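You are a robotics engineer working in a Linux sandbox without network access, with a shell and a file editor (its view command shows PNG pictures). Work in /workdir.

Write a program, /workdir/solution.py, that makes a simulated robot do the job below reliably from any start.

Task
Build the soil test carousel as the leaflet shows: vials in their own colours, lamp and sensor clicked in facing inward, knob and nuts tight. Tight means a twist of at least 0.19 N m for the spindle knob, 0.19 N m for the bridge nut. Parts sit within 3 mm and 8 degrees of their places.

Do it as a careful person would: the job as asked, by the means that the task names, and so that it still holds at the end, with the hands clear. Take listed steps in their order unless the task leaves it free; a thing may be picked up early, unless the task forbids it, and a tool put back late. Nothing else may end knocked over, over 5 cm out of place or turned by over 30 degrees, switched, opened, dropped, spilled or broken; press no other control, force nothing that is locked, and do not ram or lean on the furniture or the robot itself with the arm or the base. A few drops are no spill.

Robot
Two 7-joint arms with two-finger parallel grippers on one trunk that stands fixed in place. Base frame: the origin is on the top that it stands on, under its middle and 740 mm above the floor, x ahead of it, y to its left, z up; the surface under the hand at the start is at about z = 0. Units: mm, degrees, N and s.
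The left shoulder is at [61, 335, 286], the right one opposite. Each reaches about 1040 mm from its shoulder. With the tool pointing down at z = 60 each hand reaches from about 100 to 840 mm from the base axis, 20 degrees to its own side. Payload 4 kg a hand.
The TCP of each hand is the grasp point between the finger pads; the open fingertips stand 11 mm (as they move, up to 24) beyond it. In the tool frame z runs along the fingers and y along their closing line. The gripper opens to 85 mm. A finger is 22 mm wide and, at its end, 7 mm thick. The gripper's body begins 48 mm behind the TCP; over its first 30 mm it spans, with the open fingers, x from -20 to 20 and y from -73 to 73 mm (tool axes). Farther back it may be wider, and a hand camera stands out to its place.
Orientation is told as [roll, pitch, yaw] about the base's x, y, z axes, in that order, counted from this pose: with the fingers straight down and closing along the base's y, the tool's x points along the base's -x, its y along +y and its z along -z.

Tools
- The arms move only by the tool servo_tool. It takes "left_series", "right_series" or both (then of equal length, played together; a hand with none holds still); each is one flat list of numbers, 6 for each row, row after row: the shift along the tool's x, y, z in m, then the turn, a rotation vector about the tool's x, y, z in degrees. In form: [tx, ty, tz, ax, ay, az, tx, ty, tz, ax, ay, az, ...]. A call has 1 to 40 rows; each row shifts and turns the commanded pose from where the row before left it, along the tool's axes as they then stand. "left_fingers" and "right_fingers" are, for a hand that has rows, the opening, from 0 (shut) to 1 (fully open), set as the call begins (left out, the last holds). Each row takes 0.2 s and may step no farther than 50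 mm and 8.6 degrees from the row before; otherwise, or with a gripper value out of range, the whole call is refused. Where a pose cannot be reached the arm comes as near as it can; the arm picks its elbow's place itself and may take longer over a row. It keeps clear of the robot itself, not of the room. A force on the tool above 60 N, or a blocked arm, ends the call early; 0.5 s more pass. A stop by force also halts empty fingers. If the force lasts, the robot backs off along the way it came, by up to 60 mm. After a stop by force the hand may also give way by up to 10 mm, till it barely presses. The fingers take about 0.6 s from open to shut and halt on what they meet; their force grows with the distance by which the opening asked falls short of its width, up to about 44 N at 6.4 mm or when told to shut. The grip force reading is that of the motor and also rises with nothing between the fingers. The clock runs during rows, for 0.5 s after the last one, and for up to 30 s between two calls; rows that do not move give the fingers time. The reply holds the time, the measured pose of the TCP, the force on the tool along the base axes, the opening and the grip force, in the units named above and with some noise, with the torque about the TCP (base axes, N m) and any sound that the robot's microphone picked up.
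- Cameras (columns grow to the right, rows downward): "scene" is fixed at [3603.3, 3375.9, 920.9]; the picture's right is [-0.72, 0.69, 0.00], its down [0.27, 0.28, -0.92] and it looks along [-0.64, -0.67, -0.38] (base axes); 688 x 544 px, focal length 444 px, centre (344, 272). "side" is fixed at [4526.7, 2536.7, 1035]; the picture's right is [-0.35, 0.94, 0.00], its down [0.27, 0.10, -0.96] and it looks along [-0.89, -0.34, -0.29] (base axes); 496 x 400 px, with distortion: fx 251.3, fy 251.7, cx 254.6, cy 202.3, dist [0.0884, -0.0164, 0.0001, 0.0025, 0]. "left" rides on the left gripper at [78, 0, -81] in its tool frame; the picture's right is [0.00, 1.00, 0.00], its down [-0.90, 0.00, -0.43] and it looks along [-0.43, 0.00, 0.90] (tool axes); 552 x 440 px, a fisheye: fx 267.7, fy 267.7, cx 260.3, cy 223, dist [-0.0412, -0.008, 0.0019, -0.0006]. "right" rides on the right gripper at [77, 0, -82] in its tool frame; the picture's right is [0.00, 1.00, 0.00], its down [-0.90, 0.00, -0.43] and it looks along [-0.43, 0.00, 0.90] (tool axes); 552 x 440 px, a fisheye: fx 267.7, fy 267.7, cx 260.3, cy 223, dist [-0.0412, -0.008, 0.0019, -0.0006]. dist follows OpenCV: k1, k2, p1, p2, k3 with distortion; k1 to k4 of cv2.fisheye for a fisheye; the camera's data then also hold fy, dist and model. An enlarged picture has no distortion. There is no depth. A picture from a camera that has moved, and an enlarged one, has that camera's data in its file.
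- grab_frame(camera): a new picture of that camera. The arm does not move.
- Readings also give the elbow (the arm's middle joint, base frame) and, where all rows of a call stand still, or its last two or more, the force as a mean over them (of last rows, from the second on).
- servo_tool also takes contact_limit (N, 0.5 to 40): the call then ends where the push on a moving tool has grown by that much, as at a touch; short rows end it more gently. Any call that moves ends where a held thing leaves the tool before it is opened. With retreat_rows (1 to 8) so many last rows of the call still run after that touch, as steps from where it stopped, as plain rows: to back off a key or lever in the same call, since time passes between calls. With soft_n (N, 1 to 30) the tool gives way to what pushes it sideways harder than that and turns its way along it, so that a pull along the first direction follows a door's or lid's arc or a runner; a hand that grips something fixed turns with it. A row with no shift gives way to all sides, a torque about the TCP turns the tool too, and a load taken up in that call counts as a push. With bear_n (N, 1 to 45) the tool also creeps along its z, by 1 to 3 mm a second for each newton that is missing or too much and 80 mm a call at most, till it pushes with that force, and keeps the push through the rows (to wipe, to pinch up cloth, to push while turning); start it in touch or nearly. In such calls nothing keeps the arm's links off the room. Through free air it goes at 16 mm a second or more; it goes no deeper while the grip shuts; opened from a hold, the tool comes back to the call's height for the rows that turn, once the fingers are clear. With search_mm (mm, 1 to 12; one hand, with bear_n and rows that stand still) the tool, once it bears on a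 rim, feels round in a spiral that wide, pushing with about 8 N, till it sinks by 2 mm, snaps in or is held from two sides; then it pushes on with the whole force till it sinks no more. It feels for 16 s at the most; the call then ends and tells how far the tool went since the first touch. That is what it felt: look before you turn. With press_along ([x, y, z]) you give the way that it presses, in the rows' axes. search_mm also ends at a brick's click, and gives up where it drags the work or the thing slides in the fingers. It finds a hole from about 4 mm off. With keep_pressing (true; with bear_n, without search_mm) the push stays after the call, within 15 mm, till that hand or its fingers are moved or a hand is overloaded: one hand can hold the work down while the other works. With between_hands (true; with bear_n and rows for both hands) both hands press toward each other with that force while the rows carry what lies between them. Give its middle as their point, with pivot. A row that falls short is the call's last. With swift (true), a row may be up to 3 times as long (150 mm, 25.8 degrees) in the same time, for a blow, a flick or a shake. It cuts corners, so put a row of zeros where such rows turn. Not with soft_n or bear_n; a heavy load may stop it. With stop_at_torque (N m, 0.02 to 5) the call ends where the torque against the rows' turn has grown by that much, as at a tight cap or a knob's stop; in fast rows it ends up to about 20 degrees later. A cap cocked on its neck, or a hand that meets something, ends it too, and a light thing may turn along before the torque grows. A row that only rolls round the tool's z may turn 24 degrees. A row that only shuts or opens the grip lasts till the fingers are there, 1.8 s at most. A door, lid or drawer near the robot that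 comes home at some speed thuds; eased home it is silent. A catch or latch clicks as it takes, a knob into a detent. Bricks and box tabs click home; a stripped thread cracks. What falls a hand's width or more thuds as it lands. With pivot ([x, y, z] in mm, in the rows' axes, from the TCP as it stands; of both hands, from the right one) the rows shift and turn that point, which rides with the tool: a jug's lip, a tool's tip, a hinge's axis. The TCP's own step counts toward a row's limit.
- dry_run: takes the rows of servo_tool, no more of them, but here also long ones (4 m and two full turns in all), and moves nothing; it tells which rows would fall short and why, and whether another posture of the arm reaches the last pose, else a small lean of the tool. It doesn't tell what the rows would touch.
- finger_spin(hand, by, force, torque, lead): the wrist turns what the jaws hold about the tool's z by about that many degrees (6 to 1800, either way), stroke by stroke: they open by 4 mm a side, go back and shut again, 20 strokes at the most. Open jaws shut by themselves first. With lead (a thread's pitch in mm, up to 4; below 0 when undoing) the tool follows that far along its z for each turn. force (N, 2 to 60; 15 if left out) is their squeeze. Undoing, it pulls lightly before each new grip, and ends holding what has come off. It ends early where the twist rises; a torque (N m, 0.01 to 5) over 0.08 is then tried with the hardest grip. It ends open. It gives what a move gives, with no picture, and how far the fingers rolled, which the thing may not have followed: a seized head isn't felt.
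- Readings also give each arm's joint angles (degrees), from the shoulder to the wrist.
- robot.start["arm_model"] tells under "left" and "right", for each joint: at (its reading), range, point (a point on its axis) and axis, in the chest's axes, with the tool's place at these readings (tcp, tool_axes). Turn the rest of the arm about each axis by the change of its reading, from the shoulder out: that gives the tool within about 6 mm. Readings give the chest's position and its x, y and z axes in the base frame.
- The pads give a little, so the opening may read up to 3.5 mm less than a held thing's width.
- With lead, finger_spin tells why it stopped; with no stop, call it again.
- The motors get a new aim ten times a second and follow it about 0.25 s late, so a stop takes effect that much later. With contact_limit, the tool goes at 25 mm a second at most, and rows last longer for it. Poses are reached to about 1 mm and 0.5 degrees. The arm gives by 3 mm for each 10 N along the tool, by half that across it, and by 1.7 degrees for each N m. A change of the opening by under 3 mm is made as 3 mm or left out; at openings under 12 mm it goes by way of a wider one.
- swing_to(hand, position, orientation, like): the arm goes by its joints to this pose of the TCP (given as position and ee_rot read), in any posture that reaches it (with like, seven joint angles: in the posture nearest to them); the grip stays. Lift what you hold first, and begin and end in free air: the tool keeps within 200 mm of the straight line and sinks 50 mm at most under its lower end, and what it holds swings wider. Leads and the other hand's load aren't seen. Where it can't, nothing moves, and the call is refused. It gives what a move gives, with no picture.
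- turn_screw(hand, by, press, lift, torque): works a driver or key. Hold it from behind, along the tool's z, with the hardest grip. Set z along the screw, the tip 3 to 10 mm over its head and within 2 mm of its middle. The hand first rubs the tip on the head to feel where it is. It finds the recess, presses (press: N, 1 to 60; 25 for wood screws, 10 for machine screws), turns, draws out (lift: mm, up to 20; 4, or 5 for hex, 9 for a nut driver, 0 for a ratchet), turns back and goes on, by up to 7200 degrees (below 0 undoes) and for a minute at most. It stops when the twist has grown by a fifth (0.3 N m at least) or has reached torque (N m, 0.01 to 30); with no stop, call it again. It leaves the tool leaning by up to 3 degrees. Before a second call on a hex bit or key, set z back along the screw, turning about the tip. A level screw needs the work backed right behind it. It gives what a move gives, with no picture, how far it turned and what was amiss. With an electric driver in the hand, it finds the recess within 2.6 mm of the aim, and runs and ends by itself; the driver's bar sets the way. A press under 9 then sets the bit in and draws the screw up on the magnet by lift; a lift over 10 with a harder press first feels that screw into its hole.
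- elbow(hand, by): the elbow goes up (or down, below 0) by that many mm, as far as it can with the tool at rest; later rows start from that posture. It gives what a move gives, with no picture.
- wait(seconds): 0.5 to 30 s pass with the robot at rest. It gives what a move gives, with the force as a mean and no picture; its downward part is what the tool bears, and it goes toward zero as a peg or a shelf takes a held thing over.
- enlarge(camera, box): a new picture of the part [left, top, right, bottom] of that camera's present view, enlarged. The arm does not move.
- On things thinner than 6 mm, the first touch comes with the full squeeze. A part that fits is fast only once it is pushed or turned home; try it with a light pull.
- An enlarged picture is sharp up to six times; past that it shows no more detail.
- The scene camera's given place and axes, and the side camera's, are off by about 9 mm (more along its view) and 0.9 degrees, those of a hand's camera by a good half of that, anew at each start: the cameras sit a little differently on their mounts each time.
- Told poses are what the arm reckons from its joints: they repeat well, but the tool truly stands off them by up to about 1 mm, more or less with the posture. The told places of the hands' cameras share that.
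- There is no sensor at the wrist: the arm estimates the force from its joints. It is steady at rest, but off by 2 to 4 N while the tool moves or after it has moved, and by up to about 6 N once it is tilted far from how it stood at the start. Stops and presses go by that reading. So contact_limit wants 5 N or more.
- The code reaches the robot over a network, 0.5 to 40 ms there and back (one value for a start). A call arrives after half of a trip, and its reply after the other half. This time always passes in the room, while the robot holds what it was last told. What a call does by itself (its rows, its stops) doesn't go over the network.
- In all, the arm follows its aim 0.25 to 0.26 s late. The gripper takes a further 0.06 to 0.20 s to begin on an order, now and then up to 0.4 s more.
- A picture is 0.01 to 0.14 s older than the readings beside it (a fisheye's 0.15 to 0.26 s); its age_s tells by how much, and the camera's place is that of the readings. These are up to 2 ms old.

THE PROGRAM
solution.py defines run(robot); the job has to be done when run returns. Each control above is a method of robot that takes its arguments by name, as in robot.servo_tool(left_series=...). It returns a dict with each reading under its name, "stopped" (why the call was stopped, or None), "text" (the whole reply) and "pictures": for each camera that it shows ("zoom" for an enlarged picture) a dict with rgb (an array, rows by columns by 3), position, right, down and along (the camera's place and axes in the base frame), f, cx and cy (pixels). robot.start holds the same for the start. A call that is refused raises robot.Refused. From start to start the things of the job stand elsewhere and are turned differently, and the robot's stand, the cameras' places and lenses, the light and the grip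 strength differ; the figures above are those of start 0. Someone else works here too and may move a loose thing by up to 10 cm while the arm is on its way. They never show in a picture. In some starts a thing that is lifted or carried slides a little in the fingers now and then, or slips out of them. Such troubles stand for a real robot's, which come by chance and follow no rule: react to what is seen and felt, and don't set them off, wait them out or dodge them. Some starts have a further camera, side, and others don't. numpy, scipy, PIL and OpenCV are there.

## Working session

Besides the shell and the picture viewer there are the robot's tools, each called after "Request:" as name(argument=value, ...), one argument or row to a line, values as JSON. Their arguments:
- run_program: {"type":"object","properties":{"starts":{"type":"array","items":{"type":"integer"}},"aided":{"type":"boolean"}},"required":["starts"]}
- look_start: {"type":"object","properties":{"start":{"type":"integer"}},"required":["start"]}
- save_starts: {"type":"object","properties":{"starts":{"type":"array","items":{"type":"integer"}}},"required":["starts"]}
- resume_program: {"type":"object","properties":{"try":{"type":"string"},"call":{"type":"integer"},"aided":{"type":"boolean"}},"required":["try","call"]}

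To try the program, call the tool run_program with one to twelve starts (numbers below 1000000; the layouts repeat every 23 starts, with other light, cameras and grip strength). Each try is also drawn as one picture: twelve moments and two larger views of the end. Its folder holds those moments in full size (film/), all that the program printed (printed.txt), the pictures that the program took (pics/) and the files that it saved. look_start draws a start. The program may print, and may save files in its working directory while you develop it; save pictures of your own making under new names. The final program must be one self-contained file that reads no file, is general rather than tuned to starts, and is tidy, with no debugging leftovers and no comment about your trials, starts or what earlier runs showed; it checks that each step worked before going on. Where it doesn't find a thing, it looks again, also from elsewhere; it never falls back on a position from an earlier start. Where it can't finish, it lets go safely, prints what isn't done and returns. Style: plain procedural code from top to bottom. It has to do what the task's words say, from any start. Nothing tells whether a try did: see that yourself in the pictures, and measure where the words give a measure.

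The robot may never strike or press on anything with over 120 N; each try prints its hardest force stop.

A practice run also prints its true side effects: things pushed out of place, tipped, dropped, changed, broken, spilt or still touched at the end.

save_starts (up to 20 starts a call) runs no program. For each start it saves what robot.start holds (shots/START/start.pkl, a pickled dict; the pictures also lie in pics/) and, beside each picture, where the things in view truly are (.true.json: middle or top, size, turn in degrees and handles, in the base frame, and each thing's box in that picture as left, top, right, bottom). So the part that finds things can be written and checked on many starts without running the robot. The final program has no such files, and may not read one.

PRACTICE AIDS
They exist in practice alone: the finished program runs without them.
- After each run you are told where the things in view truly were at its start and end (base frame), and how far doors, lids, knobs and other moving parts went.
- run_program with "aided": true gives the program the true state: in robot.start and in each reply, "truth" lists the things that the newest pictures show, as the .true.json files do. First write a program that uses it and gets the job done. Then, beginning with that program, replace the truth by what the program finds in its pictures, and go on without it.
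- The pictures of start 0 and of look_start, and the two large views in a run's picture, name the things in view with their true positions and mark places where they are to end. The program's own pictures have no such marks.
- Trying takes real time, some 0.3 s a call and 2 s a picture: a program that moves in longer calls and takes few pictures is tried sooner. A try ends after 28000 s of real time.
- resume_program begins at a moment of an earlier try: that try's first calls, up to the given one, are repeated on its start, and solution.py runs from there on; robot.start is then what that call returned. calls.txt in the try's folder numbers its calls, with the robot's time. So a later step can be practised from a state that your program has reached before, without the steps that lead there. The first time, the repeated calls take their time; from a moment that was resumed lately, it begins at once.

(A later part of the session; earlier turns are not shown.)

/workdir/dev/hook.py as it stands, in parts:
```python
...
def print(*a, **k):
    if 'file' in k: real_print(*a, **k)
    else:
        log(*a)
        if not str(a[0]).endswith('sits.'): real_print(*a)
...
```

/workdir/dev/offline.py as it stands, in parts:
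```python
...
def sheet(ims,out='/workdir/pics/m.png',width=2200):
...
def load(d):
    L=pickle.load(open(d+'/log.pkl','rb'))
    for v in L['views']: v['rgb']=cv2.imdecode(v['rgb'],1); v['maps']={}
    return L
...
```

```bash
cd /workdir && cat src/p7_track.py src/p8_hands.py src/p9_run.py dev/hook.py dev/mk.sh
```

```text
# ---------------------------------------------------------------- keeping track of the parts

PLAINEST_FIRST = ['carousel', 'funnel', 'lamp', 'sensor', 'bridge', *VIALS, 'knob', 'bearing',
                  'nut 1', 'nut 2', 'spacer 1', 'spacer 2']


def centre_of(name):
    return carried(places[name], shapes[name]['centre'])


def across_kit(point):
    return carried(inverse(places['board']), point)[1]


def sweep(centres, half, distance, count=2, hands=HANDS):
    """Views of each of the places from several sides."""
    views = []
    for centre in centres:
        seen = []
        for _ in range(count):
            view = look(hands, centre, half, distance, seen)
            seen += [view] if view else []
        views += seen
    return views


def follow_plate(views):
    """Measures the plate again, which may have slid with all that is on it."""
    before = places['plate']
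    after, borne, count = fitted(shapes['plate'], before, views, scene('plate', 'surroundings'),
                                 (4, 3, 2, 1.5, 1, 0.7), (1, 1, 0.001, 0.001, 0.001, 0.3))
    if borne > 0.3 * count:
        for name in built:
            places[name] = after @ inverse(before) @ places[name]


def examine(name):
    """Measures a part from close by and tells whether it is there; if not, its place is forgotten."""
    form, pose, views, seen = shapes[name], places.pop(name), [], False
    places[name] = pose
    for number in range(4):
        centre, way = carried(pose, form['centre']), pose[:3, :3] @ form['telltale']
        wish = (lambda eye: 2 - 2 * abs(unit(eye - centre) @ way)) if number > 1 else None
        view = look(HANDS, centre, form['radius'] + 22, 205, views, wish)
        views += [view] if view else []
        if len(views) < 2:
            continue
        if length((centre - places['plate'][:3, 3])[:2]) < 100:
            follow_plate(views)
        for view in views:
            account_for(view, scene(name), True)
        found, (colour, edges), lead = search(name, [centre], views, pose)
        seen = colour > 0.15 and edges > 0.38
        if seen:
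            pose = found
        if seen and lead > 6 and length(carried(pose, form['centre']) - centre) < 15 or not seen and number > 1:
            break
    places[name] = pose
    if not seen:
        del places[name]
    return seen


def find(names, near=None):
    """Looks for the parts that have no known place, farther and farther; tells whether all have one now."""
    rounds = [([near], 170, 300)] if near is not None else []
    for stations, half, distance in [([(35, y) for y in range(-360, 361, 180)], 215, 340),
                                     ([(x, y) for y in range(-480, 481, 160) for x in (-80, 140)], 160, 290)]:
        rounds.append((carried(places['board'], [(*station, 20) for station in stations]), half, distance))
    for centres, half, distance in rounds:
        missing = [name for name in PLAINEST_FIRST if name in names and name not in places]
        if not missing:
            break
        views = sweep(centres, half, distance, 2 if len(centres) > 1 else 3)
        for view in views:
            account_for(view, scene(), True)
        for name in missing:
            pose = search(name, candidates(shapes[name], views, places['board'] @ shift(25), (250, 580)), views)[0]
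            if pose is not None:
                places[name] = pose
                for view in views:
                    account_for(view, [(shapes[name], pose)])
        del views
        for name in sorted(set(missing) & set(places), key=lambda name: -across_kit(centre_of(name))):
            examine(name)
    return all(name in places for name in names)


def find_again(name):
    """Measures a part anew, and looks for it where it is no longer at its place."""
    centre = centre_of(name)
    return examine(name) or find([name], centre)


def find_kit():
    """Finds the board and the plate, and learns each camera's colours and mount on them."""
    kit, match = kit_guess([state[hand]['lens'] for hand in HANDS])
    places.update(robot=STILL, board=kit, plate=kit, surroundings=kit)
    views = []
    for hand in HANDS:
        own = sweep([carried(kit, [0, 0, PLATE_TOP])], 120, 240, 4, [hand])
        own += sweep([carried(kit, [35, y, 20]) for y in (-180, 180)], 215, 340, 1, [hand])
        state[hand]['colours'] = colour_tables(own)
        views += own
    calibrate(views)
    return True


# ---------------------------------------------------------------- taking and putting

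TIGHT = 0.3    # N m
THREAD = 6.0   # how far a knob or nut goes down its thread


def holding(hand, width):
    return -4 < reading(hand, 'width') - width < 3


def bar(hand, pose):
    """Notes that the arm could not take up a pose."""
    state[hand]['barred'].append(pose)


def feel_way(hand, goal, step, limit):
    """Moves toward the goal until the tool meets something; gives the distance that is left."""
    glide(hand, [goal], step, contact_limit=limit)
    return apart(goal, told(hand))[0]


def let_go(hand, width):
    """Opens the fingers a little and draws the hand up."""
    glide(hand, [], opening=max(width + NARROW, reading(hand, 'width')), rest=4)
    glide(hand, [backed_off(state[hand]['aim'], 25)], 8)


def still_there(hand, name):
    """Whether the hand over a part sees it where it was."""
    form, pose = shapes[name], places[name]
    view = snap(hand, centre_of(name), form['radius'] + 12)
    seen, borne, count = fitted(form, pose, [view], scene(name, 'surroundings'), slack=(2, 2, 0.1, 1, 1, 2))
    return borne > 0.35 * count and length(carried(seen, form['centre']) - centre_of(name)) < 2.5


def reach_for(move):
    """Brings the open fingers round a part; tells whether they are."""
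    hand, name, tool = move['hand'], move['name'], move['tool']
    back = backed_off(tool, 25)
    top = carried(places[name], shapes[name]['corners'])[:, 2].max()
    tips = carried(back, hand_shape(move['opening'])['fingers'])[:, 2].min()
    if not travel(hand, shift(z=max(0, top + 20 - tips)) @ back, move['opening'], onward=[tool]):
        bar(hand, tool)
        return False
    if not still_there(hand, name):
        before = places[name]
        if not find_again(name) or apart(before, places[name])[0] > 1.5 or not travel(
                hand, shift(z=max(0, top + 20 - tips)) @ back, move['opening']):
            return False
    feel_way(hand, back, 10, 10)
    if feel_way(hand, tool, 5, 10) > 3:
        glide(hand, [back], 10)
        find_again(name)
        return False
    settle(hand, tool, [0, 0, tip_of(move['width'])])
    return True


def close_on(move):
    """Shuts the fingers on a part; where they do not hold it as meant, lets go and looks."""
    hand = move['hand']
    glide(hand, [], opening=0, rest=5)
    if holding(hand, move['width']):
        return True
    let_go(hand, move['opening'] - NARROW)
    find_again(move['name'])
    return False


def measured_grasp(hand, name, grasp):
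    """How the hand really holds a part, which may have slid between the pads."""
    form, tool = shapes[name], told(hand)
    pose = tool @ inverse(grasp)
    view = snap(hand, carried(pose, form['centre']), form['radius'] + 12)
    firm = fitted(form, pose, [view], [], (2, 1.5, 1, 0.7), (0.4, 0.1, 0.15, 0.3, 1, 0.3), tool)
    slid = fitted(form, pose, [view], [], (10, 8, 6, 4.5, 3, 2, 1.5, 1, 0.7, 0.7), (6, 0.1, 6, 0.3, 15, 0.3), tool)
    return inverse(slid[0] if slid[1] > 1.15 * firm[1] else firm[0]) @ tool


def bear(hand, force, rows, **options):
    """Presses straight down."""
    glide(hand, [], rest=rows, bear_n=force, press_along=(-told(hand)[2, :3]).tolist(), **options)


def insert(hand, name, grasp, goal, rise):
    """Lowers a part into its seat and pushes it home; tells whether it went all the way."""
    form, base = shapes[name], SEATS[name][0]
    view = snap(hand, goal[:3, 3] + (rise - 15) * Z / 2, form['radius'] + 45)
    others = [*scene(base, 'surroundings'), (form, told(hand) @ inverse(grasp))]
    seen, borne, count = fitted(shapes[base], places[base], [view], others, slack=(1.5, 1.5, 0.1, 0.02, 0.02, 0.3))
    if borne > 0.3 * count:
        goal = seen @ inverse(places[base]) @ goal
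    tool, foot = goal @ grasp, inverse(grasp)[:3, 3]
    floor = goal[2, 3] + THREAD * form['screw']

    def gap():
        return carried(told(hand), foot)[2] - floor

    glide(hand, [shift(z=rise) @ tool, shift(z=rise - 11) @ tool], 6, rest=1)
    settle(hand, shift(z=rise - 11) @ tool, foot)
    feel_way(hand, shift(z=-gap() - 0.5) @ state[hand]['aim'], 3, 7)
    if gap() > 1.5:
        bear(hand, 10, 5 + round(gap() / 3))
    if gap() > 1.5:
        bear(hand, min(form['push'], 20), 5, search_mm=3)
    if form['push'] > 10:
        bear(hand, form['push'], 10 + round(gap() / 3))
    return gap() < 2.5


def set_down(hand, grasp, goal, rise):
    """Lowers a part until it stands on the mat."""
    tool = goal @ grasp
    glide(hand, [shift(z=rise) @ tool, shift(z=6) @ tool], 6, rest=1)
    return feel_way(hand, shift(z=-3) @ tool, 1, 5) < 7


def tighten(hand):
    """Screws down what is between the fingers; tells whether it came tight."""
    for _ in range(6):
        state['reply'] = state['robot'].finger_spin(hand=hand, by=1800, force=15, torque=TIGHT, lead=1.0)
        state[hand]['aim'] = told(hand)
        if state['reply']['stopped']:
            return 'torque asked' in state['reply']['stopped']
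    return False


def deliver(move):
    """Carries the part in the hand to its seat, or else to a rest, and lets it go there."""
    hand, name, grasp, width = move['hand'], move['name'], move['grasp'], move['width']
    form, misses = shapes[name], 0
    for _ in range(10):
        goal, rise = move['goal'], move['rise']
        load = carried(inverse(grasp), np.vstack([form['corners'], form['skin'][::5, 0]]))
        arrived = travel(hand, shift(z=rise) @ goal @ grasp, load=[load], onward=[goal @ grasp])
        if not holding(hand, width):
            break
        if not arrived:
            bar(hand, goal @ grasp)
        else:
            planned, grasp = grasp, measured_grasp(hand, name, grasp)
            slide, twist = apart(planned, grasp)
            if slide < 3 and twist < 4:
                if move['kind'] == 'seat':
                    if insert(hand, name, grasp, goal, rise):
                        if form['screw']:
                            state['tight'][name] = tighten(hand)
                        break
                    misses += 1
                elif set_down(hand, grasp, goal, rise):
                    break
                else:
                    bar(hand, goal @ grasp)
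                glide(hand, [shift(z=rise) @ goal @ grasp], 5)
        move = best_goal(name, grasp[None], np.array([width]), {hand: np.zeros(1)}, height_maps(), misses < 3) or move
    places[name] = told(hand) @ inverse(grasp)
    let_go(hand, width)


def carry_out(move):
    """Takes a part, brings it to its goal and looks how it sits there."""
    hand, name = move['hand'], move['name']
    if reach_for(move) and close_on(move):
        del places[name]
        glide(hand, [backed_off(state[hand]['aim'], 25)], 8)
        deliver(move)
        find_again(name)


def misfit(name):
    """How far a part is from its seat: sideways, upward and in angle."""
    form, seat = shapes[name], seat_of(name)
    pose = min(alikes(form, places[name]), key=lambda pose: apart(pose, seat)[1])
    offset = carried(pose, form['centre']) - carried(seat, form['centre'])
    return pose, length(offset[:2]), offset[2], unlike(form, pose, seat)


def sits(name):
    _, aside, above, angle = misfit(name)
    return aside < 2.8 and abs(above) < 2.2 and angle < 6 and (state['tight'].get(name) or not shapes[name]['screw'])


def next_move(names):
    """The easiest move for one of the parts, or else one that takes a neighbour out of the way."""
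    moves = []
    for name in names:
        moves += filter(None, [best_move(name)])
        if moves and moves[-1]['cost'] < 1:
            break
    if moves:
        return min(moves, key=lambda move: move['cost'])
    loose = [name for name in places if name in SEATS and name not in built and name != names[0]]
    loose = sorted((length(centre_of(name) - centre_of(names[0])) - shapes[name]['radius'], name) for name in loose)
    near = [name for distance, name in loose if distance < 110]
    near.sort(key=lambda name: best_move(names[0], without=[name]) is None)
    return next(filter(None, (best_move(name, to_seat=False) for name in near)), None)


def do_step(names):
    """Seats the parts of one step of the leaflet; tells whether all of them sit."""
    for _ in range(10 + 4 * len(names)):
        if not find(names):
            return False
        for name in names:
            if name not in built and sits(name):
                places[name] = misfit(name)[0]
                built.add(name)
                print(f'The {name} sits.')
        left = [name for name in names if name not in built]
        if not left:
            return True
        move = next_move(left)
        if move:
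            carry_out(move)
        else:
            find_again(left[0])
    return False


# ---------------------------------------------------------------- the job

def prepare(robot):
    state.update(robot=robot, reply=robot.start, tight={})
    for hand in HANDS:
        state[hand] = dict(mount=STILL, aim=told(hand), parked=False, barred=[])
        state[hand]['lens'] = view_of(hand, robot.start['pictures'][hand])
    shapes.update(board=board_shape(), plate=plate_shape(), surroundings=surroundings_shape(), robot=robot_shape(),
                  bearing=bearing_shape(), carousel=carousel_shape(), knob=nut_shape('red'), bridge=bridge_shape(),
                  lamp=module_shape('yellow'), sensor=module_shape('teal'), funnel=funnel_shape())
    shapes.update({f'{colour} vial': vial_shape(colour) for colour in RING_ANGLE})
    for number in (1, 2):
        shapes.update({f'spacer {number}': spacer_shape(), f'nut {number}': nut_shape('black')})


def sort_pairs():
    """Gives each of two like parts the post on its own side."""
    for first, second in [('spacer 1', 'spacer 2'), ('nut 1', 'nut 2')]:
        if first in places and second in places and across_kit(centre_of(first)) > across_kit(centre_of(second)):
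            places[first], places[second] = places[second], places[first]


def run(robot):
    prepare(robot)
    if find_kit():
        find(list(SEATS))
        sort_pairs()
        for step in STEPS:
            if not do_step(step):
                break
    for hand in HANDS:
        park(hand)
    undone = [name for name in SEATS if name not in built]
    print('Not done: ' + ', '.join(undone) + '.' if undone else 'The carousel is built.')


# ================================================================ development hooks
import pickle, time, os, traceback
LOG = open('log.txt', 'w', buffering=1)
CALLS = [0]
np.set_printoptions(suppress=True, linewidth=200, precision=2)
def log(*a): print(f"[{CALLS[0]} {state['reply']['time_s']:.0f}s]", *a, file=LOG)
def kit(p):
    q = inverse(places['plate']) @ p
    return f"({q[0,3]:.1f},{q[1,3]:.1f},{q[2,3]:.1f} t{angle_between(q[:3,2],Z):.1f})"
class Spy:
    def __init__(self, robot): self.robot = robot; self.start = robot.start; self.Refused = robot.Refused
    def __getattr__(self, tool):
        def call(**kw):
            rep = getattr(self.robot, tool)(**kw)
            CALLS[0] += 1
            if tool == 'dry_run':
                if 'fall short' in rep['text']: log('DRY', rep['text'][:300].replace('\n', ' | '))
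            elif tool in ('servo_tool', 'finger_spin'):
                h = kw.get('hand') or ('left' if 'left_series' in kw else 'right')
                opt = {k: v for k, v in kw.items() if 'series' not in k and k not in ('press_along', 'hand') and 'fingers' not in k}
                extra = [l for l in rep['text'].split('\n') if 'joints allow' not in l and not l.startswith(('stopped', 'left_', 'right_', 'chest', 'time_s'))]
                if opt or extra or rep['stopped'] or kw.get(h + '_fingers') == 0:
                    p = inverse(places['plate']) @ [*rep[h + '_position'], 1] if 'plate' in places else [0, 0, 0]
                    log('   ', h[0], opt, np.round(p[:3], 1), rep[h + '_ee_rot'], 'F', rep[h + '_ft_force'], 'w', rep[h + '_width'], (rep['stopped'] or '')[:110].replace('the force on the tool changed by as much as', 'F~'), ' | '.join(extra)[:300])
            return rep
        return call
def spy(name, after=None, before=None):
    inner = globals()[name]
    def outer(*a, **k):
        if before: before(*a, **k)
        r = inner(*a, **k)
        if after: after(r, *a, **k)
        return r
    globals()[name] = outer
def lean_of(p): return round(float(angle_between(p[:3, 2], -Z)))
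def who():
    import sys
    f = sys._getframe(3)
    return f.f_code.co_name
def keep(view, tag, **more):
    os.makedirs('views', exist_ok=True)
    pickle.dump(dict(view={k: v for k, v in view.items() if k not in ('maps', 'known', 'covered', 'rgb')}, rgb=cv2.imencode('.png', view['rgb'])[1], places=dict(places), **more), open(f'views/{view.get("call", 0):04d}_{tag}.pkl', 'wb'))
def after_fit(r, form, pose, views, *a, **k):
    w = who()
    if w in ('still_there', 'measured_grasp', 'insert', 'follow_plate'):
        d = carried(r[0], form['centre']) - carried(pose, form['centre'])
        ax = views[0]['tool'][:3, :3]
        log('  fit', w, f'{r[1]:.0f}/{r[2]:.0f}', 'd', (d @ ax if w != 'follow_plate' else d).round(2), 'rot', (turn_of(r[0] @ inverse(pose)) @ ax).round(1))
        if w != 'follow_plate': keep(views[0], w, pose=pose, name=next(n for n in shapes if shapes[n] is form))
def after_snap(v, *a, **k): v['call'] = CALLS[0]
def after_search(r, name, centres, views, hint=None):
    log('  search', name, len(views), 'None' if r[0] is None else kit(r[0]), np.round(r[1], 2), round(r[2], 1))
def checkpoint(move):
    os.makedirs('states', exist_ok=True)
    pickle.dump(dict(places=dict(places), built=set(built), tight=dict(state['tight']), arms={h: {k: state[h][k] for k in ('mount', 'aim', 'parked', 'barred')} for h in HANDS}), open(f'states/{CALLS[0]}.pkl', 'wb'))
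    g = move['grasp']
    log('MOVE', move['name'], move['hand'], move['kind'], f"cost {move['cost']:.1f} lean {lean_of(move['tool'])}/{lean_of(move['goal'] @ g)} w{move['width']}/{move['opening']} grasp {g[:3,3].round(1)} from {kit(places[move['name']])} to {kit(move['goal'])} cpu {time.process_time():.0f}")
def after_kit(r):
    pickle.dump({h: {k: state[h][k] for k in ('lens', 'colours')} for h in HANDS}, open('cameras.pkl', 'wb'))
    for h in HANDS: log('mount', h, state[h]['mount'][:3, 3], turn_of(state[h]['mount']))
    log('plate', places['plate'][:3, 3], turn_of(places['plate']), 'board', places['board'][:3, 3])
spy('fitted', after_fit); spy('snap', after_snap); spy('search', after_search); spy('carry_out', None, checkpoint); spy('find_kit', after_kit)
spy('insert', lambda r, hand, name, grasp, goal, rise: log('  insert', name, r, kit(told(hand) @ inverse(grasp))))
spy('misfit', lambda r, name: r[1] < 15 and who() == 'sits' and log('  misfit', name, np.round(r[1:], 1)))
spy('bar', lambda r, hand, pose: log('  BAR', hand, kit(pose)))
spy('find', None, lambda names, near=None: any(n not in places for n in names) and log('FIND', [n for n in names if n not in places][:3], near))
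real_run = run
real_print = print
def print(*a, **k):
    if 'file' in k: real_print(*a, **k)
    else:
        log(*a)
        if not str(a[0]).endswith('sits.'): real_print(*a)
def run(robot):
    try:
        if RESUME: resumed(Spy(robot))
        else: real_run(Spy(robot))
    except Exception:
        log(traceback.format_exc()); real_print(traceback.format_exc()[-600:])
    real_print('calls', CALLS[0], 'time', state['reply']['time_s'], 'cpu', round(time.process_time()))
def restore(robot):
    folder, call = RESUME[:2]
    CALLS[0] = call
    S = pickle.load(open(f'{folder}/states/{call}.pkl', 'rb')); C = pickle.load(open(f'{RESUME[2] if len(RESUME) > 2 else folder}/cameras.pkl', 'rb'))
    real_view = view_of
    globals()['view_of'] = lambda *a: None
    robot.start = dict(robot.start, pictures=dict(left=0, right=0))
    prepare(robot)
    globals()['view_of'] = real_view
    for h in HANDS: state[h].update(C[h]); state[h].update(S['arms'][h])
    places.update(S['places']); built.update(S['built']); state['tight'].update(S['tight'])
def resumed(robot):
    restore(robot)
    for step in STEPS:
        if not do_step(step) or UNTIL in step: break
    for hand in HANDS: park(hand)
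RESUME = None
UNTIL = None
#!/bin/bash
# usage: mk.sh [extra python lines]
cd /workdir; cat src/p*.py dev/hook.py > solution.py; for l in "$@"; do echo "$l" >> solution.py; done; python -m py_compile solution.py && wc -l solution.py
```

```bash
cd /workdir && ls runs/013_start6 runs/013_start1 && grep -v "stops so far" runs/013_start6/log.txt | sed -n 1,400p | cut -c1-260 | awk 'NR>=55 && NR<=110'
```

```text
runs/013_start1:
calls.txt
cameras.pkl
film
film.png
log.txt
pics
printed.txt
solution.py
states
views

runs/013_start6:
calls.txt
cameras.pkl
film
film.png
log.txt
pics
printed.txt
solution.py
states
views
[204 340s] The bearing sits.
[204 340s] MOVE carousel right seat cost 0.4 lean 0/0 w26/41 grasp [-0.  0. 52.] from (-75.4,-205.1,10.9 t0.0) to (0.0,-0.0,38.0 t0.0) cpu 48
[207 346s]   fit still_there 340/466 d [0.74 0.51 0.05] rot [-0.2 -0.  -0. ]
[208 346s]     r {'contact_limit': 10} [ -75.9 -205.1   88. ] [0.0, 0.0, 129.1] F [-0.2, 1.8, 1.4] w 41.0  
[209 347s]     r {'contact_limit': 10} [ -75.7 -205.    62.6] [0.0, 0.0, 129.1] F [-0.5, -0.5, -1.6] w 41.0  
[213 352s]     r {} [ -75.5 -205.4   63.1] [-0.1, 0.0, 129.2] F [-0.9, -0.2, -2.9] w 26.6  
[217 359s]   fit measured_grasp 264/394 d [ 0.6  -0.13 -0.12] rot [-0.1 -0.2  0. ]
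[217 359s]   fit measured_grasp 267/394 d [ 0.73 -0.13 -0.34] rot [-0.1 -0.1  0. ]
[218 359s]   fit insert 171/258 d [-0.24 -1.1  -0.03] rot [-0. -0. -0.]
[224 364s]     r {'contact_limit': 7} [-1.5 -0.2 90.9] [0.0, 0.1, -119.9] F [-0.8, 1.1, 2.0] w 26.6  
[225 369s]     r {'bear_n': 30} [-0.8  0.3 89.7] [0.2, 0.3, -119.9] F [-7.0, -3.8, 28.0] w 26.6  
[225 371s]   insert carousel True (-0.3,0.9,37.8 t0.3)
[234 382s]   fit follow_plate 212/326 d [-0.72  0.04  0.  ] rot [-0.   0.  -0.1]
[234 382s]   search carousel 2 (0.1,0.2,38.2 t0.0) [0.17 0.71] 312.6
[234 382s]   misfit carousel [0.2 0.2 0.2]
[234 382s] The carousel sits.
[234 382s] MOVE knob right seat cost 0.5 lean 0/0 w25/40 grasp [ 0.   0.  32.1] from (137.9,5.0,12.3 t0.0) to (0.0,0.0,86.0 t0.0) cpu 51
[237 390s]   fit still_there 43/72 d [ 1.98 -1.31  0.07] rot [ 0.  -0.5  0.2]
[238 390s]     r {'contact_limit': 10} [137.8   4.5  68.8] [-0.2, 0.1, -98.5] F [-1.2, 1.1, -1.1] w 39.6  
[239 391s]     r {'contact_limit': 10} [137.5   4.6  43.8] [-0.2, 0.1, -98.4] F [-0.3, 2.1, 2.0] w 39.6  
[243 395s]     r {} [137.8   4.8  44.8] [-0.2, 0.1, -98.5] F [-1.5, 0.5, -0.3] w 25.6  
[247 402s]   fit measured_grasp 35/80 d [ 2.43 -0.04  0.31] rot [ 0.1  0.1 -0. ]
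[247 402s]   fit measured_grasp 40/78 d [ 1.73 -0.06  1.86] rot [ 0.1 -1.   0.1]
[248 402s]   fit insert 114/185 d [ 0.68 -0.16 -0.06] rot [-0. -0. -0.]
[250 404s]     r {'contact_limit': 7} [ -1.    1.1 125.2] [0.1, 0.3, 130.9] F [0.2, -2.2, 4.6] w 25.6  
[250 405s]   insert knob True (0.7,-0.9,92.8 t0.4)
[251 405s]     r {'by': 1800, 'force': 15, 'torque': 0.3, 'lead': 1.0} [ -0.5   0.6 124.9] [-0.6, -0.5, 20.3] F [0.6, 2.3, -0.5] w 38.2  fingers rolled: 830.0 | strokes: 6
[252 466s]     r {'by': 1800, 'force': 15, 'torque': 0.3, 'lead': 1.0} [ -0.9   0.2 125.1] [-0.1, 0.2, 19.5] F [0.7, 1.3, -0.7] w 37.4  fingers rolled: 900.0 | strokes: 6
[253 537s]     r {'by': 1800, 'force': 15, 'torque': 0.3, 'lead': 1.0} [ -1.    0.9 124.6] [0.6, 0.2, 135.7] F [-2.4, 0.6, 0.2] w 38.2 the twist at the wrist rose to the torque asked for fingers rolled: 450.0 | strokes: 5
[262 599s]   fit follow_plate 45/67 d [ 0.25 -0.41  0.  ] rot [-0.   0.   0.1]
[262 599s]   search knob 2 (0.2,0.4,85.9 t0.0) [0.7  0.64] 22.9
[262 599s]   misfit knob [ 0.5 -0.1  0. ]
[262 599s] The knob sits.
[262 599s] MOVE green vial left seat cost 0.9 lean 0/0 w18/33 grasp [ 0.   0.  44.4] from (93.5,319.3,11.2 t0.0) to (39.1,0.0,41.2 t0.0) cpu 55
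[266 614s]   fit still_there 88/139 d [-0.   -0.95  0.01] rot [-0.  -0.3 -0. ]
[267 614s]     l {'contact_limit': 10} [ 93.  318.5  80.2] [0.1, 0.0, 142.2] F [3.5, -1.8, 1.3] w 33.5  
[268 616s]     l {'contact_limit': 10} [ 93.7 318.5  54.8] [0.1, 0.0, 142.2] F [2.1, -0.2, -0.6] w 33.5  
[273 621s]     l {} [ 93.4 319.3  56.4] [0.0, 0.1, 142.2] F [1.2, -0.8, 0.5] w 17.3  
[277 627s]   fit measured_grasp 47/123 d [ 0.74 -0.27  0.08] rot [-0.3 -1.3  0. ]
[277 627s]   fit measured_grasp 44/123 d [ 1.08 -0.19 -0.38] rot [-0.2 -1.9 -0. ]
[278 627s]   fit insert 146/217 d [ 0.69 -0.84  0.04] rot [-0.  -0.   0.5]
[284 632s]     l {'contact_limit': 7} [38.8  0.  86.6] [-0.2, 0.6, 165.2] F [-0.6, 2.0, 4.0] w 17.3  
[284 635s]   insert green vial True (39.4,0.2,42.1 t0.7)
[293 645s]   fit follow_plate 57/90 d [0.52 0.73 0.  ] rot [ 0.   0.  -0.1]
[293 645s]   search green vial 2 (40.1,-0.2,41.8 t0.0) [0.21 0.64] 58.4
[293 645s]   misfit green vial [1.1 0.6 0. ]
[293 645s] The green vial sits.
[293 645s] MOVE yellow vial left seat cost 0.6 lean 0/0 w18/33 grasp [ 0.   0.  48.4] from (33.1,198.1,10.8 t0.0) to (19.7,33.9,41.2 t0.0) cpu 57
[296 650s]   fit still_there 93/138 d [-0.39  0.1  -0.01] rot [-0.1 -0.4 -0. ]
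[297 650s]     l {'contact_limit': 10} [ 33.3 197.9  83.7] [0.1, 0.3, 94.7] F [-0.3, 0.1, -0.2] w 33.1  
[298 652s]     l {'contact_limit': 10} [ 33.9 198.2  58.7] [0.1, 0.3, 94.8] F [2.1, -1.2, 1.8] w 33.1  
[300 654s]     l {} [ 33.1 198.   58.8] [0.0, 0.0, 94.8] F [1.9, -0.1, 0.2] w 17.6  
[304 663s]   fit measured_grasp 58/144 d [ 0.21 -0.05 -0.01] rot [-0.3  0.   0. ]
[304 663s]   fit measured_grasp 54/142 d [ 4.28 -0.   -6.75] rot [-0.2 -2.3 -0. ]
[305 663s]   fit insert 115/175 d [ 0.34 -0.38 -0.  ] rot [-0.  -0.   0.5]
[308 665s]     l {'contact_limit': 7} [20.1 33.7 89.4] [-0.2, -0.3, -118.3] F [0.8, -2.2, 0.8] w 17.6  
```

```bash
cd /workdir && ls start0/pics shots/0 shots/0/pics pics | head -40; cat runs/013_start6/calls.txt | sed -n 170,200p | cut -c1-200
```

```text
pics:
m.png
m2.png
starts0.png
starts1.png
starts2.png
starts3.png

shots/0:
pics
start.pkl

shots/0/pics:
000_left.json
000_left.png
000_left.true.json
000_right.json
000_right.png
000_right.true.json
000_scene.json
000_scene.png
000_scene.true.json
000_side.json
000_side.png
000_side.true.json

start0/pics:
000_left.json
000_left.png
000_right.json
000_right.png
000_scene.json
000_scene.png
000_side.json
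000_side.png
170 278.7 s servo_tool
171 279.8 s servo_tool
172 279.8 s dry_run
173 285.3 s servo_tool
174 285.3 s enlarge
175 287.5 s dry_run
176 289.8 s servo_tool
177 289.8 s enlarge
178 290.6 s servo_tool
179 292.1 s servo_tool
180 293.0 s servo_tool
181 293.9 s servo_tool
182 294.8 s servo_tool
183 295.7 s servo_tool
184 297.4 s servo_tool
185 298.7 s servo_tool
186 298.7 s dry_run
187 301.8 s servo_tool
188 301.8 s enlarge
189 301.9 s enlarge
190 303.3 s servo_tool
191 304.2 s servo_tool
192 306.4 s servo_tool
193 311.7 s servo_tool
194 322.1 s servo_tool
195 328.0 s servo_tool
196 329.9 s servo_tool
197 331.2 s servo_tool
198 331.3 s dry_run
199 333.0 s servo_tool
200 335.6 s servo_tool
```

```bash
cd /workdir && grep -n "MOVE bearing" runs/013_start6/log.txt runs/013_start1/log.txt | cut -c1-220; awk '/MOVE bearing/{f=1} /MOVE carousel/{f=0} f' runs/013_start6/log.txt | cut -c1-420; echo; awk '/MOVE bearing/{n++} n==2' runs/013_start1/log.txt | head -22 | cut -c1-420
```

```text
runs/013_start6/log.txt:39:[174 285s] MOVE bearing right seat cost 0.9 lean 0/0 w33/48 grasp [ 0.   0.  25.4] from (166.8,-156.8,23.5 t180.0) to (-0.0,0.0,26.0 t0.0) cpu 46
runs/013_start1/log.txt:39:[173 298s] MOVE bearing right upright cost 4.9 lean 8/30 w33/48 grasp [-5.5  0.  27.6] from (183.8,-95.8,4.3 t22.1) to (19.2,-289.8,11.0 t0.0) cpu 46
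runs/013_start1/log.txt:48:[197 332s] MOVE bearing right seat cost 0.9 lean 0/0 w33/48 grasp [ 0.   0.  25.4] from (19.4,-289.6,23.3 t180.0) to (-0.0,0.0,26.0 t0.0) cpu 47
runs/013_start1/log.txt:87:[278 483s] MOVE bearing right seat cost 0.9 lean 9/0 w33/48 grasp [ 0.   0.  25.4] from (1.8,2.1,77.9 t9.5) to (-0.0,0.0,26.0 t0.0) cpu 51
[174 285s] MOVE bearing right seat cost 0.9 lean 0/0 w33/48 grasp [ 0.   0.  25.4] from (166.8,-156.8,23.5 t180.0) to (-0.0,0.0,26.0 t0.0) cpu 46
[177 290s]   fit still_there 72/116 d [-0.95 -0.53 -0.  ] rot [-0.1  0.2 -0. ]
[178 290s]     r {'contact_limit': 10} [ 166.2 -157.    61.9] [0.0, 0.0, -154.6] F [-1.2, 1.1, -0.1] w 48.2  
[179 291s]     r {'contact_limit': 10} [ 166.5 -157.4   37.1] [0.0, -0.1, -154.6] F [-1.6, 0.8, 2.2] w 48.2  
[184 296s]     r {} [ 167.  -156.    37.1] [0.1, 0.1, -154.6] F [1.6, 0.4, 2.7] w 33.1  
[188 302s]   fit measured_grasp 57/110 d [-1.46 -0.29 -0.16] rot [-0.2  0.2 -0. ]
[188 302s]   fit measured_grasp 56/111 d [-2.1  -0.29  0.37] rot [-0.1 -0.1 -0. ]
[189 302s]   fit insert 101/193 d [ 0.45  0.15 -0.08] rot [-0.  -0.  -0.1]
[192 304s]     r {'contact_limit': 7} [  1.1  -2.8 107.3] [0.0, -0.4, 121.2] F [-0.7, 1.7, 1.7] w 33.1 stopped in row 9 (right hand): F~ was asked; the commanded pose now l 
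[193 306s]     r {'bear_n': 10} [  1.2  -2.8 107.3] [0.0, -0.4, 121.2] F [-2.9, -1.5, 8.7] w 33.1  
[194 312s]     r {'bear_n': 20, 'search_mm': 3} [ -0.1  -4.1 102.4] [-3.0, -1.9, 120.9] F [1.3, 1.2, -1.2] w 33.1 stopped in row 5 (right hand): it sank and bears again, or is held from two sides; the commanded pose is now t the right tool went since the first touch: [-1.2, -1.3, -4.7]
[195 322s]     r {'bear_n': 45} [ 0.8 -3.6 50. ] [-2.6, -1.7, 120.9] F [-11.7, -6.9, 44.4] w 33.1  
[195 328s]   insert bearing True (0.9,-1.0,24.8 t2.9)
[204 340s]   fit follow_plate 23/60 d [ 0.09 -0.32 -0.  ] rot [ 0. -0.  0.]
[204 340s]   search bearing 2 (0.2,-0.2,27.4 t0.0) [0.15 0.63] 125.4
[204 340s]   misfit bearing [0.3 1.4 0. ]
[204 340s] The bearing sits.

[197 332s] MOVE bearing right seat cost 0.9 lean 0/0 w33/48 grasp [ 0.   0.  25.4] from (19.4,-289.6,23.3 t180.0) to (-0.0,0.0,26.0 t0.0) cpu 47
[200 334s]   fit still_there 69/116 d [ 0.79 -0.4   0.02] rot [0.1 0.3 0.1]
[201 334s]     r {'contact_limit': 10} [  19.5 -289.4   61.9] [0.2, -0.1, -164.3] F [0.1, 0.4, 0.1] w 48.1  
[202 335s]     r {'contact_limit': 10} [  19.1 -289.2   36. ] [0.1, -0.1, -164.3] F [0.5, 0.5, -0.7] w 48.1  
[207 340s]     r {} [  18.7 -289.6   36.9] [0.2, 0.0, -164.3] F [-0.2, 1.6, 0.0] w 34.0  
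[211 347s]   fit measured_grasp 58/116 d [ 1.32 -0.15  0.11] rot [-0.  -0.1  0. ]
[211 347s]   fit measured_grasp 60/116 d [ 1.69 -0.15 -0.23] rot [-0.  -0.  -0.1]
[212 347s]   fit insert 73/148 d [ 0.52  0.08 -0.07] rot [ 0.  -0.   0.1]
[218 352s]     r {'contact_limit': 7} [ -0.3   0.7 107.2] [0.1, -0.1, 90.7] F [-1.8, -0.7, -0.2] w 34.0 stopped in row 9 (right hand): F~ was asked; the commanded pose now l 
[219 355s]     r {'bear_n': 10} [ -0.3   0.7 107.2] [0.0, -0.2, 90.7] F [-5.4, -1.1, 10.1] w 34.0  
[220 360s]     r {'bear_n': 20, 'search_mm': 3} [ -1.    0.2 106.7] [-1.8, -1.3, 89.8] F [-1.3, 0.5, 1.2] w 34.0 stopped in row 5 (right hand): it sank and bears again, or is held from two sides; the commanded pose is now t the right tool went since the first touch: [-0.9, -0.6, -0.5]
[221 369s]     r {'bear_n': 45} [ 0.8  0.9 54.8] [-3.2, -2.0, 89.9] F [-15.9, -1.8, 44.1] w 32.5  
[221 375s]   insert bearing False (2.3,0.5,29.3 t3.8)
[225 385s]   fit measured_grasp 13/101 d [-0.23 -0.02 -0.01] rot [-0.   0.8 -0. ]
[225 385s]   fit measured_grasp 14/108 d [-12.58  -0.01   9.61] rot [  0.  -17.7   0.1]
[226 385s]   fit insert 12/181 d [ 0.08 -0.95  0.  ] rot [ 0.  -0.  -0.1]
[232 390s]     r {'contact_limit': 7} [-0.1 -1.2 56.4] [-0.1, -0.8, -134.4] F [-0.3, -0.8, -10.7] w 31.9 stopped in row 25 (right hand): F~ was asked; the commanded pose now  
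[233 396s]     r {'bear_n': 10} [-0.  -1.3 56.4] [0.0, -0.8, -134.4] F [-0.6, -0.6, -1.6] w 31.9  
[234 398s]     r {'bear_n': 20, 'search_mm': 3} [-6.9  3.8 57.3] [0.3, -0.6, -135.3] F [-3.6, -6.2, -2.9] w 31.5  the right tool went since the first touch: [-7.0, 5.1, 0.7]
[235 407s]     r {'bear_n': 45} [-6.6  4.2 57. ] [0.2, 0.2, -135.2] F [-17.4, -9.7, 32.1] w 31.5  
[235 410s]   insert bearing False (-5.8,5.1,31.5 t0.9)
[239 419s]   fit measured_grasp 11/101 d [-0.19 -0.03 -0.02] rot [-0.  -0.1  0. ]
```

```bash
cd /workdir && ls runs/010_start*/ && cat runs/010_start*/printed.txt | head -60 | cut -c1-250
```

```text
calls.txt
film
film.png
log.pkl
pics
printed.txt
solution.py
grip bearing t 19.9 [654.3, -156.9, 36.3] [0.3, 0.1, 90.3] F [-0.8, 2.3, 0.2] w 33.5 g 49.5 
lifted t 21.4 [653.7, -157.7, 135.5] [-0.1, 0.0, 89.8] F [-0.7, 0.6, -0.5] w 33.5 g 49.9 
hover bearing t 28.2 [487.8, 0.9, 124.1] [-0.4, 0.3, 90.1] F [-0.9, 1.5, 1.3] w 33.5 g 49.6 
down t 30.1 [487.5, 0.4, 105.7] [-0.4, 0.0, 89.7] F [2.5, 4.0, -0.5] w 33.5 g 50.0 stopped in row 7 (right hand): the force on the tool changed by as muc
   tip z 82.3
bear 15 3 tip 81.8 t 36.4 [486.2, -0.3, 105.2] [-1.6, -0.7, 89.5] F [0.6, 2.6, -1.2] w 33.5 g 50.1 stopped in row 5 (right hand): it sank and bears again, or is held fro
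   TEXT the right tool went since the first touch: [-1.1, -0.8, -0.3]
bear 15 None tip 81.1 t 39.9 [486.8, 0.3, 104.5] [-1.7, -1.0, 89.5] F [-4.7, -1.7, 14.6] w 33.5 g 49.3 
bear 30 None tip 56.5 t 42.4 [487.1, 0.3, 79.9] [-1.6, -1.0, 89.5] F [-6.1, -3.1, 20.7] w 33.1 g 50.3 
bear 45 None tip 26.2 t 44.9 [487.7, 2.2, 49.6] [-1.2, -1.0, 89.7] F [-14.0, -9.1, 44.9] w 33.1 g 49.5 
open t 47.0 [487.9, 2.0, 49.8] [-0.9, -0.8, 89.6] F [-0.8, -0.3, -0.6] w 45.7 g 0.1 
grip carousel t 62.3 [413.1, -205.6, 63.6] [0.0, 0.2, 158.2] F [-0.4, -0.4, 2.1] w 26.6 g 50.0 
lifted t 63.8 [412.1, -206.3, 163.0] [-0.4, 0.0, 158.3] F [-0.4, 2.4, -0.1] w 26.6 g 49.5 
hover carousel t 72.0 [488.7, 0.2, 151.3] [-0.3, 0.0, -90.2] F [-0.4, 0.8, -1.1] w 26.6 g 49.7 
down t 75.3 [487.6, -0.5, 100.3] [-0.1, -0.3, -90.2] F [-4.0, 1.4, 1.7] w 26.6 g 49.7 stopped in row 13 (right hand): the force on the tool changed by as mu
   tip z 76.3
bear 15 3 tip 75.6 t 82.4 [486.5, -1.4, 99.6] [1.1, 1.0, -90.6] F [-1.1, 0.1, 2.4] w 26.6 g 50.2 stopped in row 5 (right hand): it sank and bears again, or is held fro
   TEXT the right tool went since the first touch: [-1.1, -1.1, -0.8]
bear 25 None tip 67.2 t 84.9 [486.8, -0.6, 91.2] [1.0, 1.0, -90.7] F [-6.8, -4.9, 21.0] w 26.6 g 49.9 
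open t 87.3 [486.8, -0.6, 91.2] [1.0, 0.9, -90.6] F [-0.5, 0.4, 1.7] w 38.2 g 0.1 
grip knob t 104.3 [624.8, 6.1, 46.7] [-0.2, 0.1, 90.3] F [-0.4, 3.6, 1.3] w 25.2 g 49.7 
lifted t 105.8 [625.4, 6.0, 145.1] [0.4, 0.3, 89.6] F [0.7, 2.0, -0.7] w 25.2 g 49.5 
hover knob t 112.2 [487.2, 0.9, 136.1] [-0.2, -0.2, 90.0] F [-1.7, 0.8, -0.3] w 25.2 g 49.8 
down t 113.5 [487.3, -0.6, 127.1] [0.1, 0.2, 89.9] F [-1.3, 0.2, -2.7] w 25.2 g 49.7 stopped in row 4 (right hand): the force on the tool changed by as muc
   tip z 103.0
bear 8 None tip 103.0 t 115.2 [487.5, -0.2, 127.1] [-0.1, 0.1, 89.9] F [-4.0, -4.1, 8.3] w 25.2 g 49.5 
spin knob t 174.6 [487.1, -0.5, 126.4] [-0.6, -0.2, 19.8] F [0.0, 1.2, 0.7] w 37.4 g 0.1 
   TEXT fingers rolled: 790.0 | strokes: 5
spin knob t 246.2 [486.9, -0.9, 126.3] [0.3, 0.2, 19.6] F [-0.7, 0.4, -0.1] w 37.4 g 0.1 
   TEXT fingers rolled: 900.0 | strokes: 6
spin knob t 308.5 [487.4, -1.0, 126.5] [-0.6, 0.0, -170.6] F [0.0, 0.6, 0.8] w 37.4 g 0.1 the twist at the wrist rose to the torque asked for
   TEXT fingers rolled: 541.0 | strokes: 6
open t 309.8 [487.4, -1.0, 126.5] [-0.6, 0.0, -170.6] F [0.0, 0.7, 0.8] w 37.4 g 0.0 
grip blue t 320.4 [424.0, 118.3, 198.5] [-0.6, -0.2, -178.8] F [-0.8, -1.1, -0.9] w 0.0 g 40.1 
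   TEXT right hand out of reach, approached as far as the arm can: row 1 (row 1: the arm would meet the other arm; short by 44.0 mm and 0.0 degrees)
lifted t 321.1 [424.0, 118.2, 198.6] [-0.6, -0.2, -178.8] F [-0.6, -1.2, -0.8] w 0.0 g 39.8 
   TEXT right hand out of reach, approached as far as the arm can: row 1 (row 1: the arm would meet the other arm; short by 18.0 mm and 1.0 degrees)
hover blue t 327.9 [508.2, -34.1, 124.8] [-0.1, 0.2, 120.2] F [-1.7, 1.1, -0.5] w 0.0 g 40.2 
down t 330.3 [508.1, -34.5, 84.2] [-0.1, 0.2, 120.2] F [0.4, 0.4, 1.7] w 0.0 g 40.4 
   tip z 59.8
bear 10 3 tip 56.9 t 347.6 [507.8, -34.7, 81.3] [-0.3, -0.1, 120.0] F [0.5, -0.4, 9.1] w 0.0 g 40.2 
   TEXT the right tool went since the first touch: [-0.2, -0.1, 0.0]
open t 349.7 [507.3, -35.0, 81.4] [-0.2, -0.1, 120.0] F [-1.7, 1.6, 0.5] w 29.9 g 0.1 
grip spacer t 360.7 [399.8, -315.2, 94.5] [0.0, 0.0, 90.0] F [-0.2, 2.8, -0.9] w 18.0 g 49.9 
lifted t 362.2 [399.5, -315.5, 195.1] [-0.1, 0.0, 90.0] F [-1.0, 0.9, -1.0] w 18.0 g 49.8 
hover spacer t 368.5 [450.3, -74.2, 215.1] [0.0, 0.1, 90.4] F [0.5, 1.6, -1.2] w 18.0 g 49.9 
down t 371.8 [454.7, -78.4, 160.4] [-0.7, 0.8, 89.9] F [1.3, 0.6, 0.0] w 18.0 g 50.5 stopped in row 14 (right hand): the force on the tool changed by as mu
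   tip z 136.0
bear 10 3 tip 69.1 t 382.3 [454.7, -90.2, 93.5] [0.6, 1.3, 90.6] F [-2.6, -2.4, 0.7] w 18.0 g 49.8 stopped in row 5 (right hand): it sank and bears again, or is held fro
   TEXT the right tool went since the first touch: [-1.9, -9.6, -56.0]
open t 384.0 [454.7, -90.2, 93.5] [0.6, 1.2, 90.6] F [-2.4, -2.1, 0.3] w 30.2 g 0.1 
grip spacer t 402.4 [400.2, 315.0, 94.4] [-0.1, 0.2, -89.8] F [0.8, 0.3, 0.6] w 18.0 g 49.9 
lifted t 404.1 [399.4, 315.0, 195.0] [0.2, -0.1, -90.1] F [3.2, -0.6, 0.5] w 18.0 g 49.7 
hover spacer t 410.4 [448.7, 74.2, 215.2] [-0.1, 0.0, -90.1] F [1.1, 0.9, -1.0] w 18.0 g 49.6 
down t 413.5 [451.1, 79.3, 163.9] [0.1, 0.8, -89.9] F [0.5, 2.0, 1.0] w 18.0 g 49.2 stopped in row 13 (left hand): the force on the tool changed by as muc
   tip z 139.5
bear 10 3 tip 69.4 t 421.1 [454.7, 89.1, 93.8] [-0.5, 3.1, -89.9] F [0.2, 0.3, 1.0] w 18.0 g 49.6 stopped in row 5 (left hand): it sank and bears again, or is held from
   TEXT the left tool went since the first touch: [2.0, 6.5, -56.2]
open t 422.6 [454.7, 89.1, 93.9] [-0.5, 3.1, -89.9] F [0.9, -0.2, 0.5] w 30.2 g 0.1 
grip bridge t 436.4 [475.1, 228.7, 45.8] [-0.3, 0.1, -89.8] F [2.1, 0.4, 1.6] w 28.1 g 49.6 
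```

```bash
cd /workdir && python -c "
import json
t=json.load(open('shots/6/pics/000_right.true.json'))
print(type(t))
for x in (t if isinstance(t,list) else t.values()): print(str(x)[:330])
" | head -20; cat dev/offline.py | head -60; ls runs/013_start6/views | head
```

```text
<class 'dict'>
0.0
[{'name': 'spindle bearing', 'centre': [654.0, -157.0, 17.0], 'size': [33.0, 33.0, 12.0], 'yaw': 4.0, 'tilt': 0, 'foot_top_z': [11.0, 23.0], 'box': [239, 268, 258, 286]}, {'name': 'vial carousel', 'centre': [413.0, -206.0, 35.0], 'size': [110.0, 110.0, 48.0], 'yaw': -21.0, 'tilt': 0, 'foot_top_z': [11.0, 59.0], 'box': [172, 106,
import sys, pickle, glob, json, time, os
for f in sorted(glob.glob('/workdir/src/p*.py')): exec(compile(open(f).read(), f, 'exec'))
def truth_kit(s):
    T=[]
    for f in glob.glob(f'/workdir/shots/{s%23}/pics/*.true.json'): T+=json.load(open(f))['things']
    b=[t for t in T if t['name']=='funnel bridge'][0]
    return shift(*b['centre'][:2])@turn((b['yaw']-90)*Z)@shift(12.5,-228)
def sheet(ims,out='/workdir/pics/m.png',width=2200):
    rows=[[]]
    for i in ims:
        if sum(k.shape[1] for k in rows[-1])+i.shape[1]>width: rows.append([])
        rows[-1].append(i)
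    W=np.zeros((sum(max(k.shape[0] for k in r) for r in rows),width,3),np.uint8);y=0
    for r in rows:
        x=0
        for k in r: W[y:y+k.shape[0],x:x+k.shape[1]]=k;x+=k.shape[1]
        y+=max(k.shape[0] for k in r)
    cv2.imwrite(out,W[...,::-1])
def load(d):
    L=pickle.load(open(d+'/log.pkl','rb'))
    for v in L['views']: v['rgb']=cv2.imdecode(v['rgb'],1); v['maps']={}
    return L
DATA=sorted(glob.glob('/workdir/runs/011_*')+glob.glob('/workdir/runs/012_*'),key=lambda d:int(d.split('start')[1]))
def setup(L):
    for h in HANDS: state[h]=dict(mount=STILL)
    places.clear()
    shapes.update(board=board_shape(), plate=plate_shape(), surroundings=surroundings_shape(), robot=robot_shape())
    places.update(robot=STILL,board=L['kit'],plate=L['kit'],surroundings=L['kit'])
    for h in HANDS: state[h]['colours']=colour_tables([v for v in L['views'] if v['hand']==h and v['tag'] in ('plate','survey')])
def overlay(view,things,scale=1.0,others=None,crop=None):
    im=cv2.resize(view['rgb'],None,fx=scale,fy=scale,interpolation=cv2.INTER_CUBIC if scale>1 else cv2.INTER_AREA)
    for form,pose in things:
        e=visible_edges(view,form,pose,[t for t in things if t[0] is not form] if others is None else others)
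        for u in pixels(view,carried(pose,e[0])): cv2.circle(im,tuple(np.round(((u+.5)*scale-.5)*16).astype(int)),14,(255,0,255),-1,cv2.LINE_AA,4)
    return im
def brief(p): return np.r_[p[:3,3],turn_of(p)].round(2)
np.set_printoptions(suppress=True,linewidth=200)
NAMES={'spindle bearing':'bearing','vial carousel':'carousel','spindle knob':'knob','test lamp':'lamp','colour sensor':'sensor','long spacer0':'spacer 1','long spacer1':'spacer 2','funnel bridge':'bridge','feed funnel':'funnel','bridge nut0':'nut 1','bridge nut1':'nut 2',**{c+' vial':c+' vial' for c in RING_ANGLE}}
def part_shapes():
    shapes.update({'bearing':bearing_shape(),'carousel':carousel_shape(),'knob':nut_shape('red'),'lamp':module_shape('yellow'),'sensor':module_shape('teal'),'bridge':bridge_shape(),'funnel':funnel_shape()})
    shapes.update({c+' vial':vial_shape(c) for c in RING_ANGLE})
    for k in '12': shapes['nut '+k]=nut_shape('black'); shapes['spacer '+k]=spacer_shape()
def calibrated(d):
    C=pickle.load(open('/workdir/dev/cal.pkl','rb')); L=load(d); setup(L); places.update(C[d][0]); part_shapes()
    for h in HANDS: state[h]['mount']=C[d][1][h]
    return L
0177_still_there.pkl
0188_measured_grasp.pkl
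0189_insert.pkl
0207_still_there.pkl
0217_measured_grasp.pkl
0218_insert.pkl
0237_still_there.pkl
0247_measured_grasp.pkl
0248_insert.pkl
0266_still_there.pkl
```

```bash
cd /workdir && cat > dev/v1.py <<'E'
exec(open('/workdir/dev/offline.py').read())
ims=[]
for f in sys.argv[1:]:
    D=pickle.load(open(f,'rb')); im=cv2.imdecode(D['rgb'],1); ims.append(im)
sheet(ims,width=1700)
E
python dev/v1.py runs/013_start6/views/0177* runs/013_start6/views/0188* runs/013_start6/views/0189* runs/013_start6/views/0217* runs/013_start6/views/0218* runs/013_start6/views/0247*; ls runs/013_start6/views | tail -12
```

```text
0526_still_there.pkl
0535_measured_grasp.pkl
0550_still_there.pkl
0561_measured_grasp.pkl
0562_insert.pkl
0583_still_there.pkl
0591_measured_grasp.pkl
0592_insert.pkl
0602_measured_grasp.pkl
0603_insert.pkl
0612_measured_grasp.pkl
0613_insert.pkl
```

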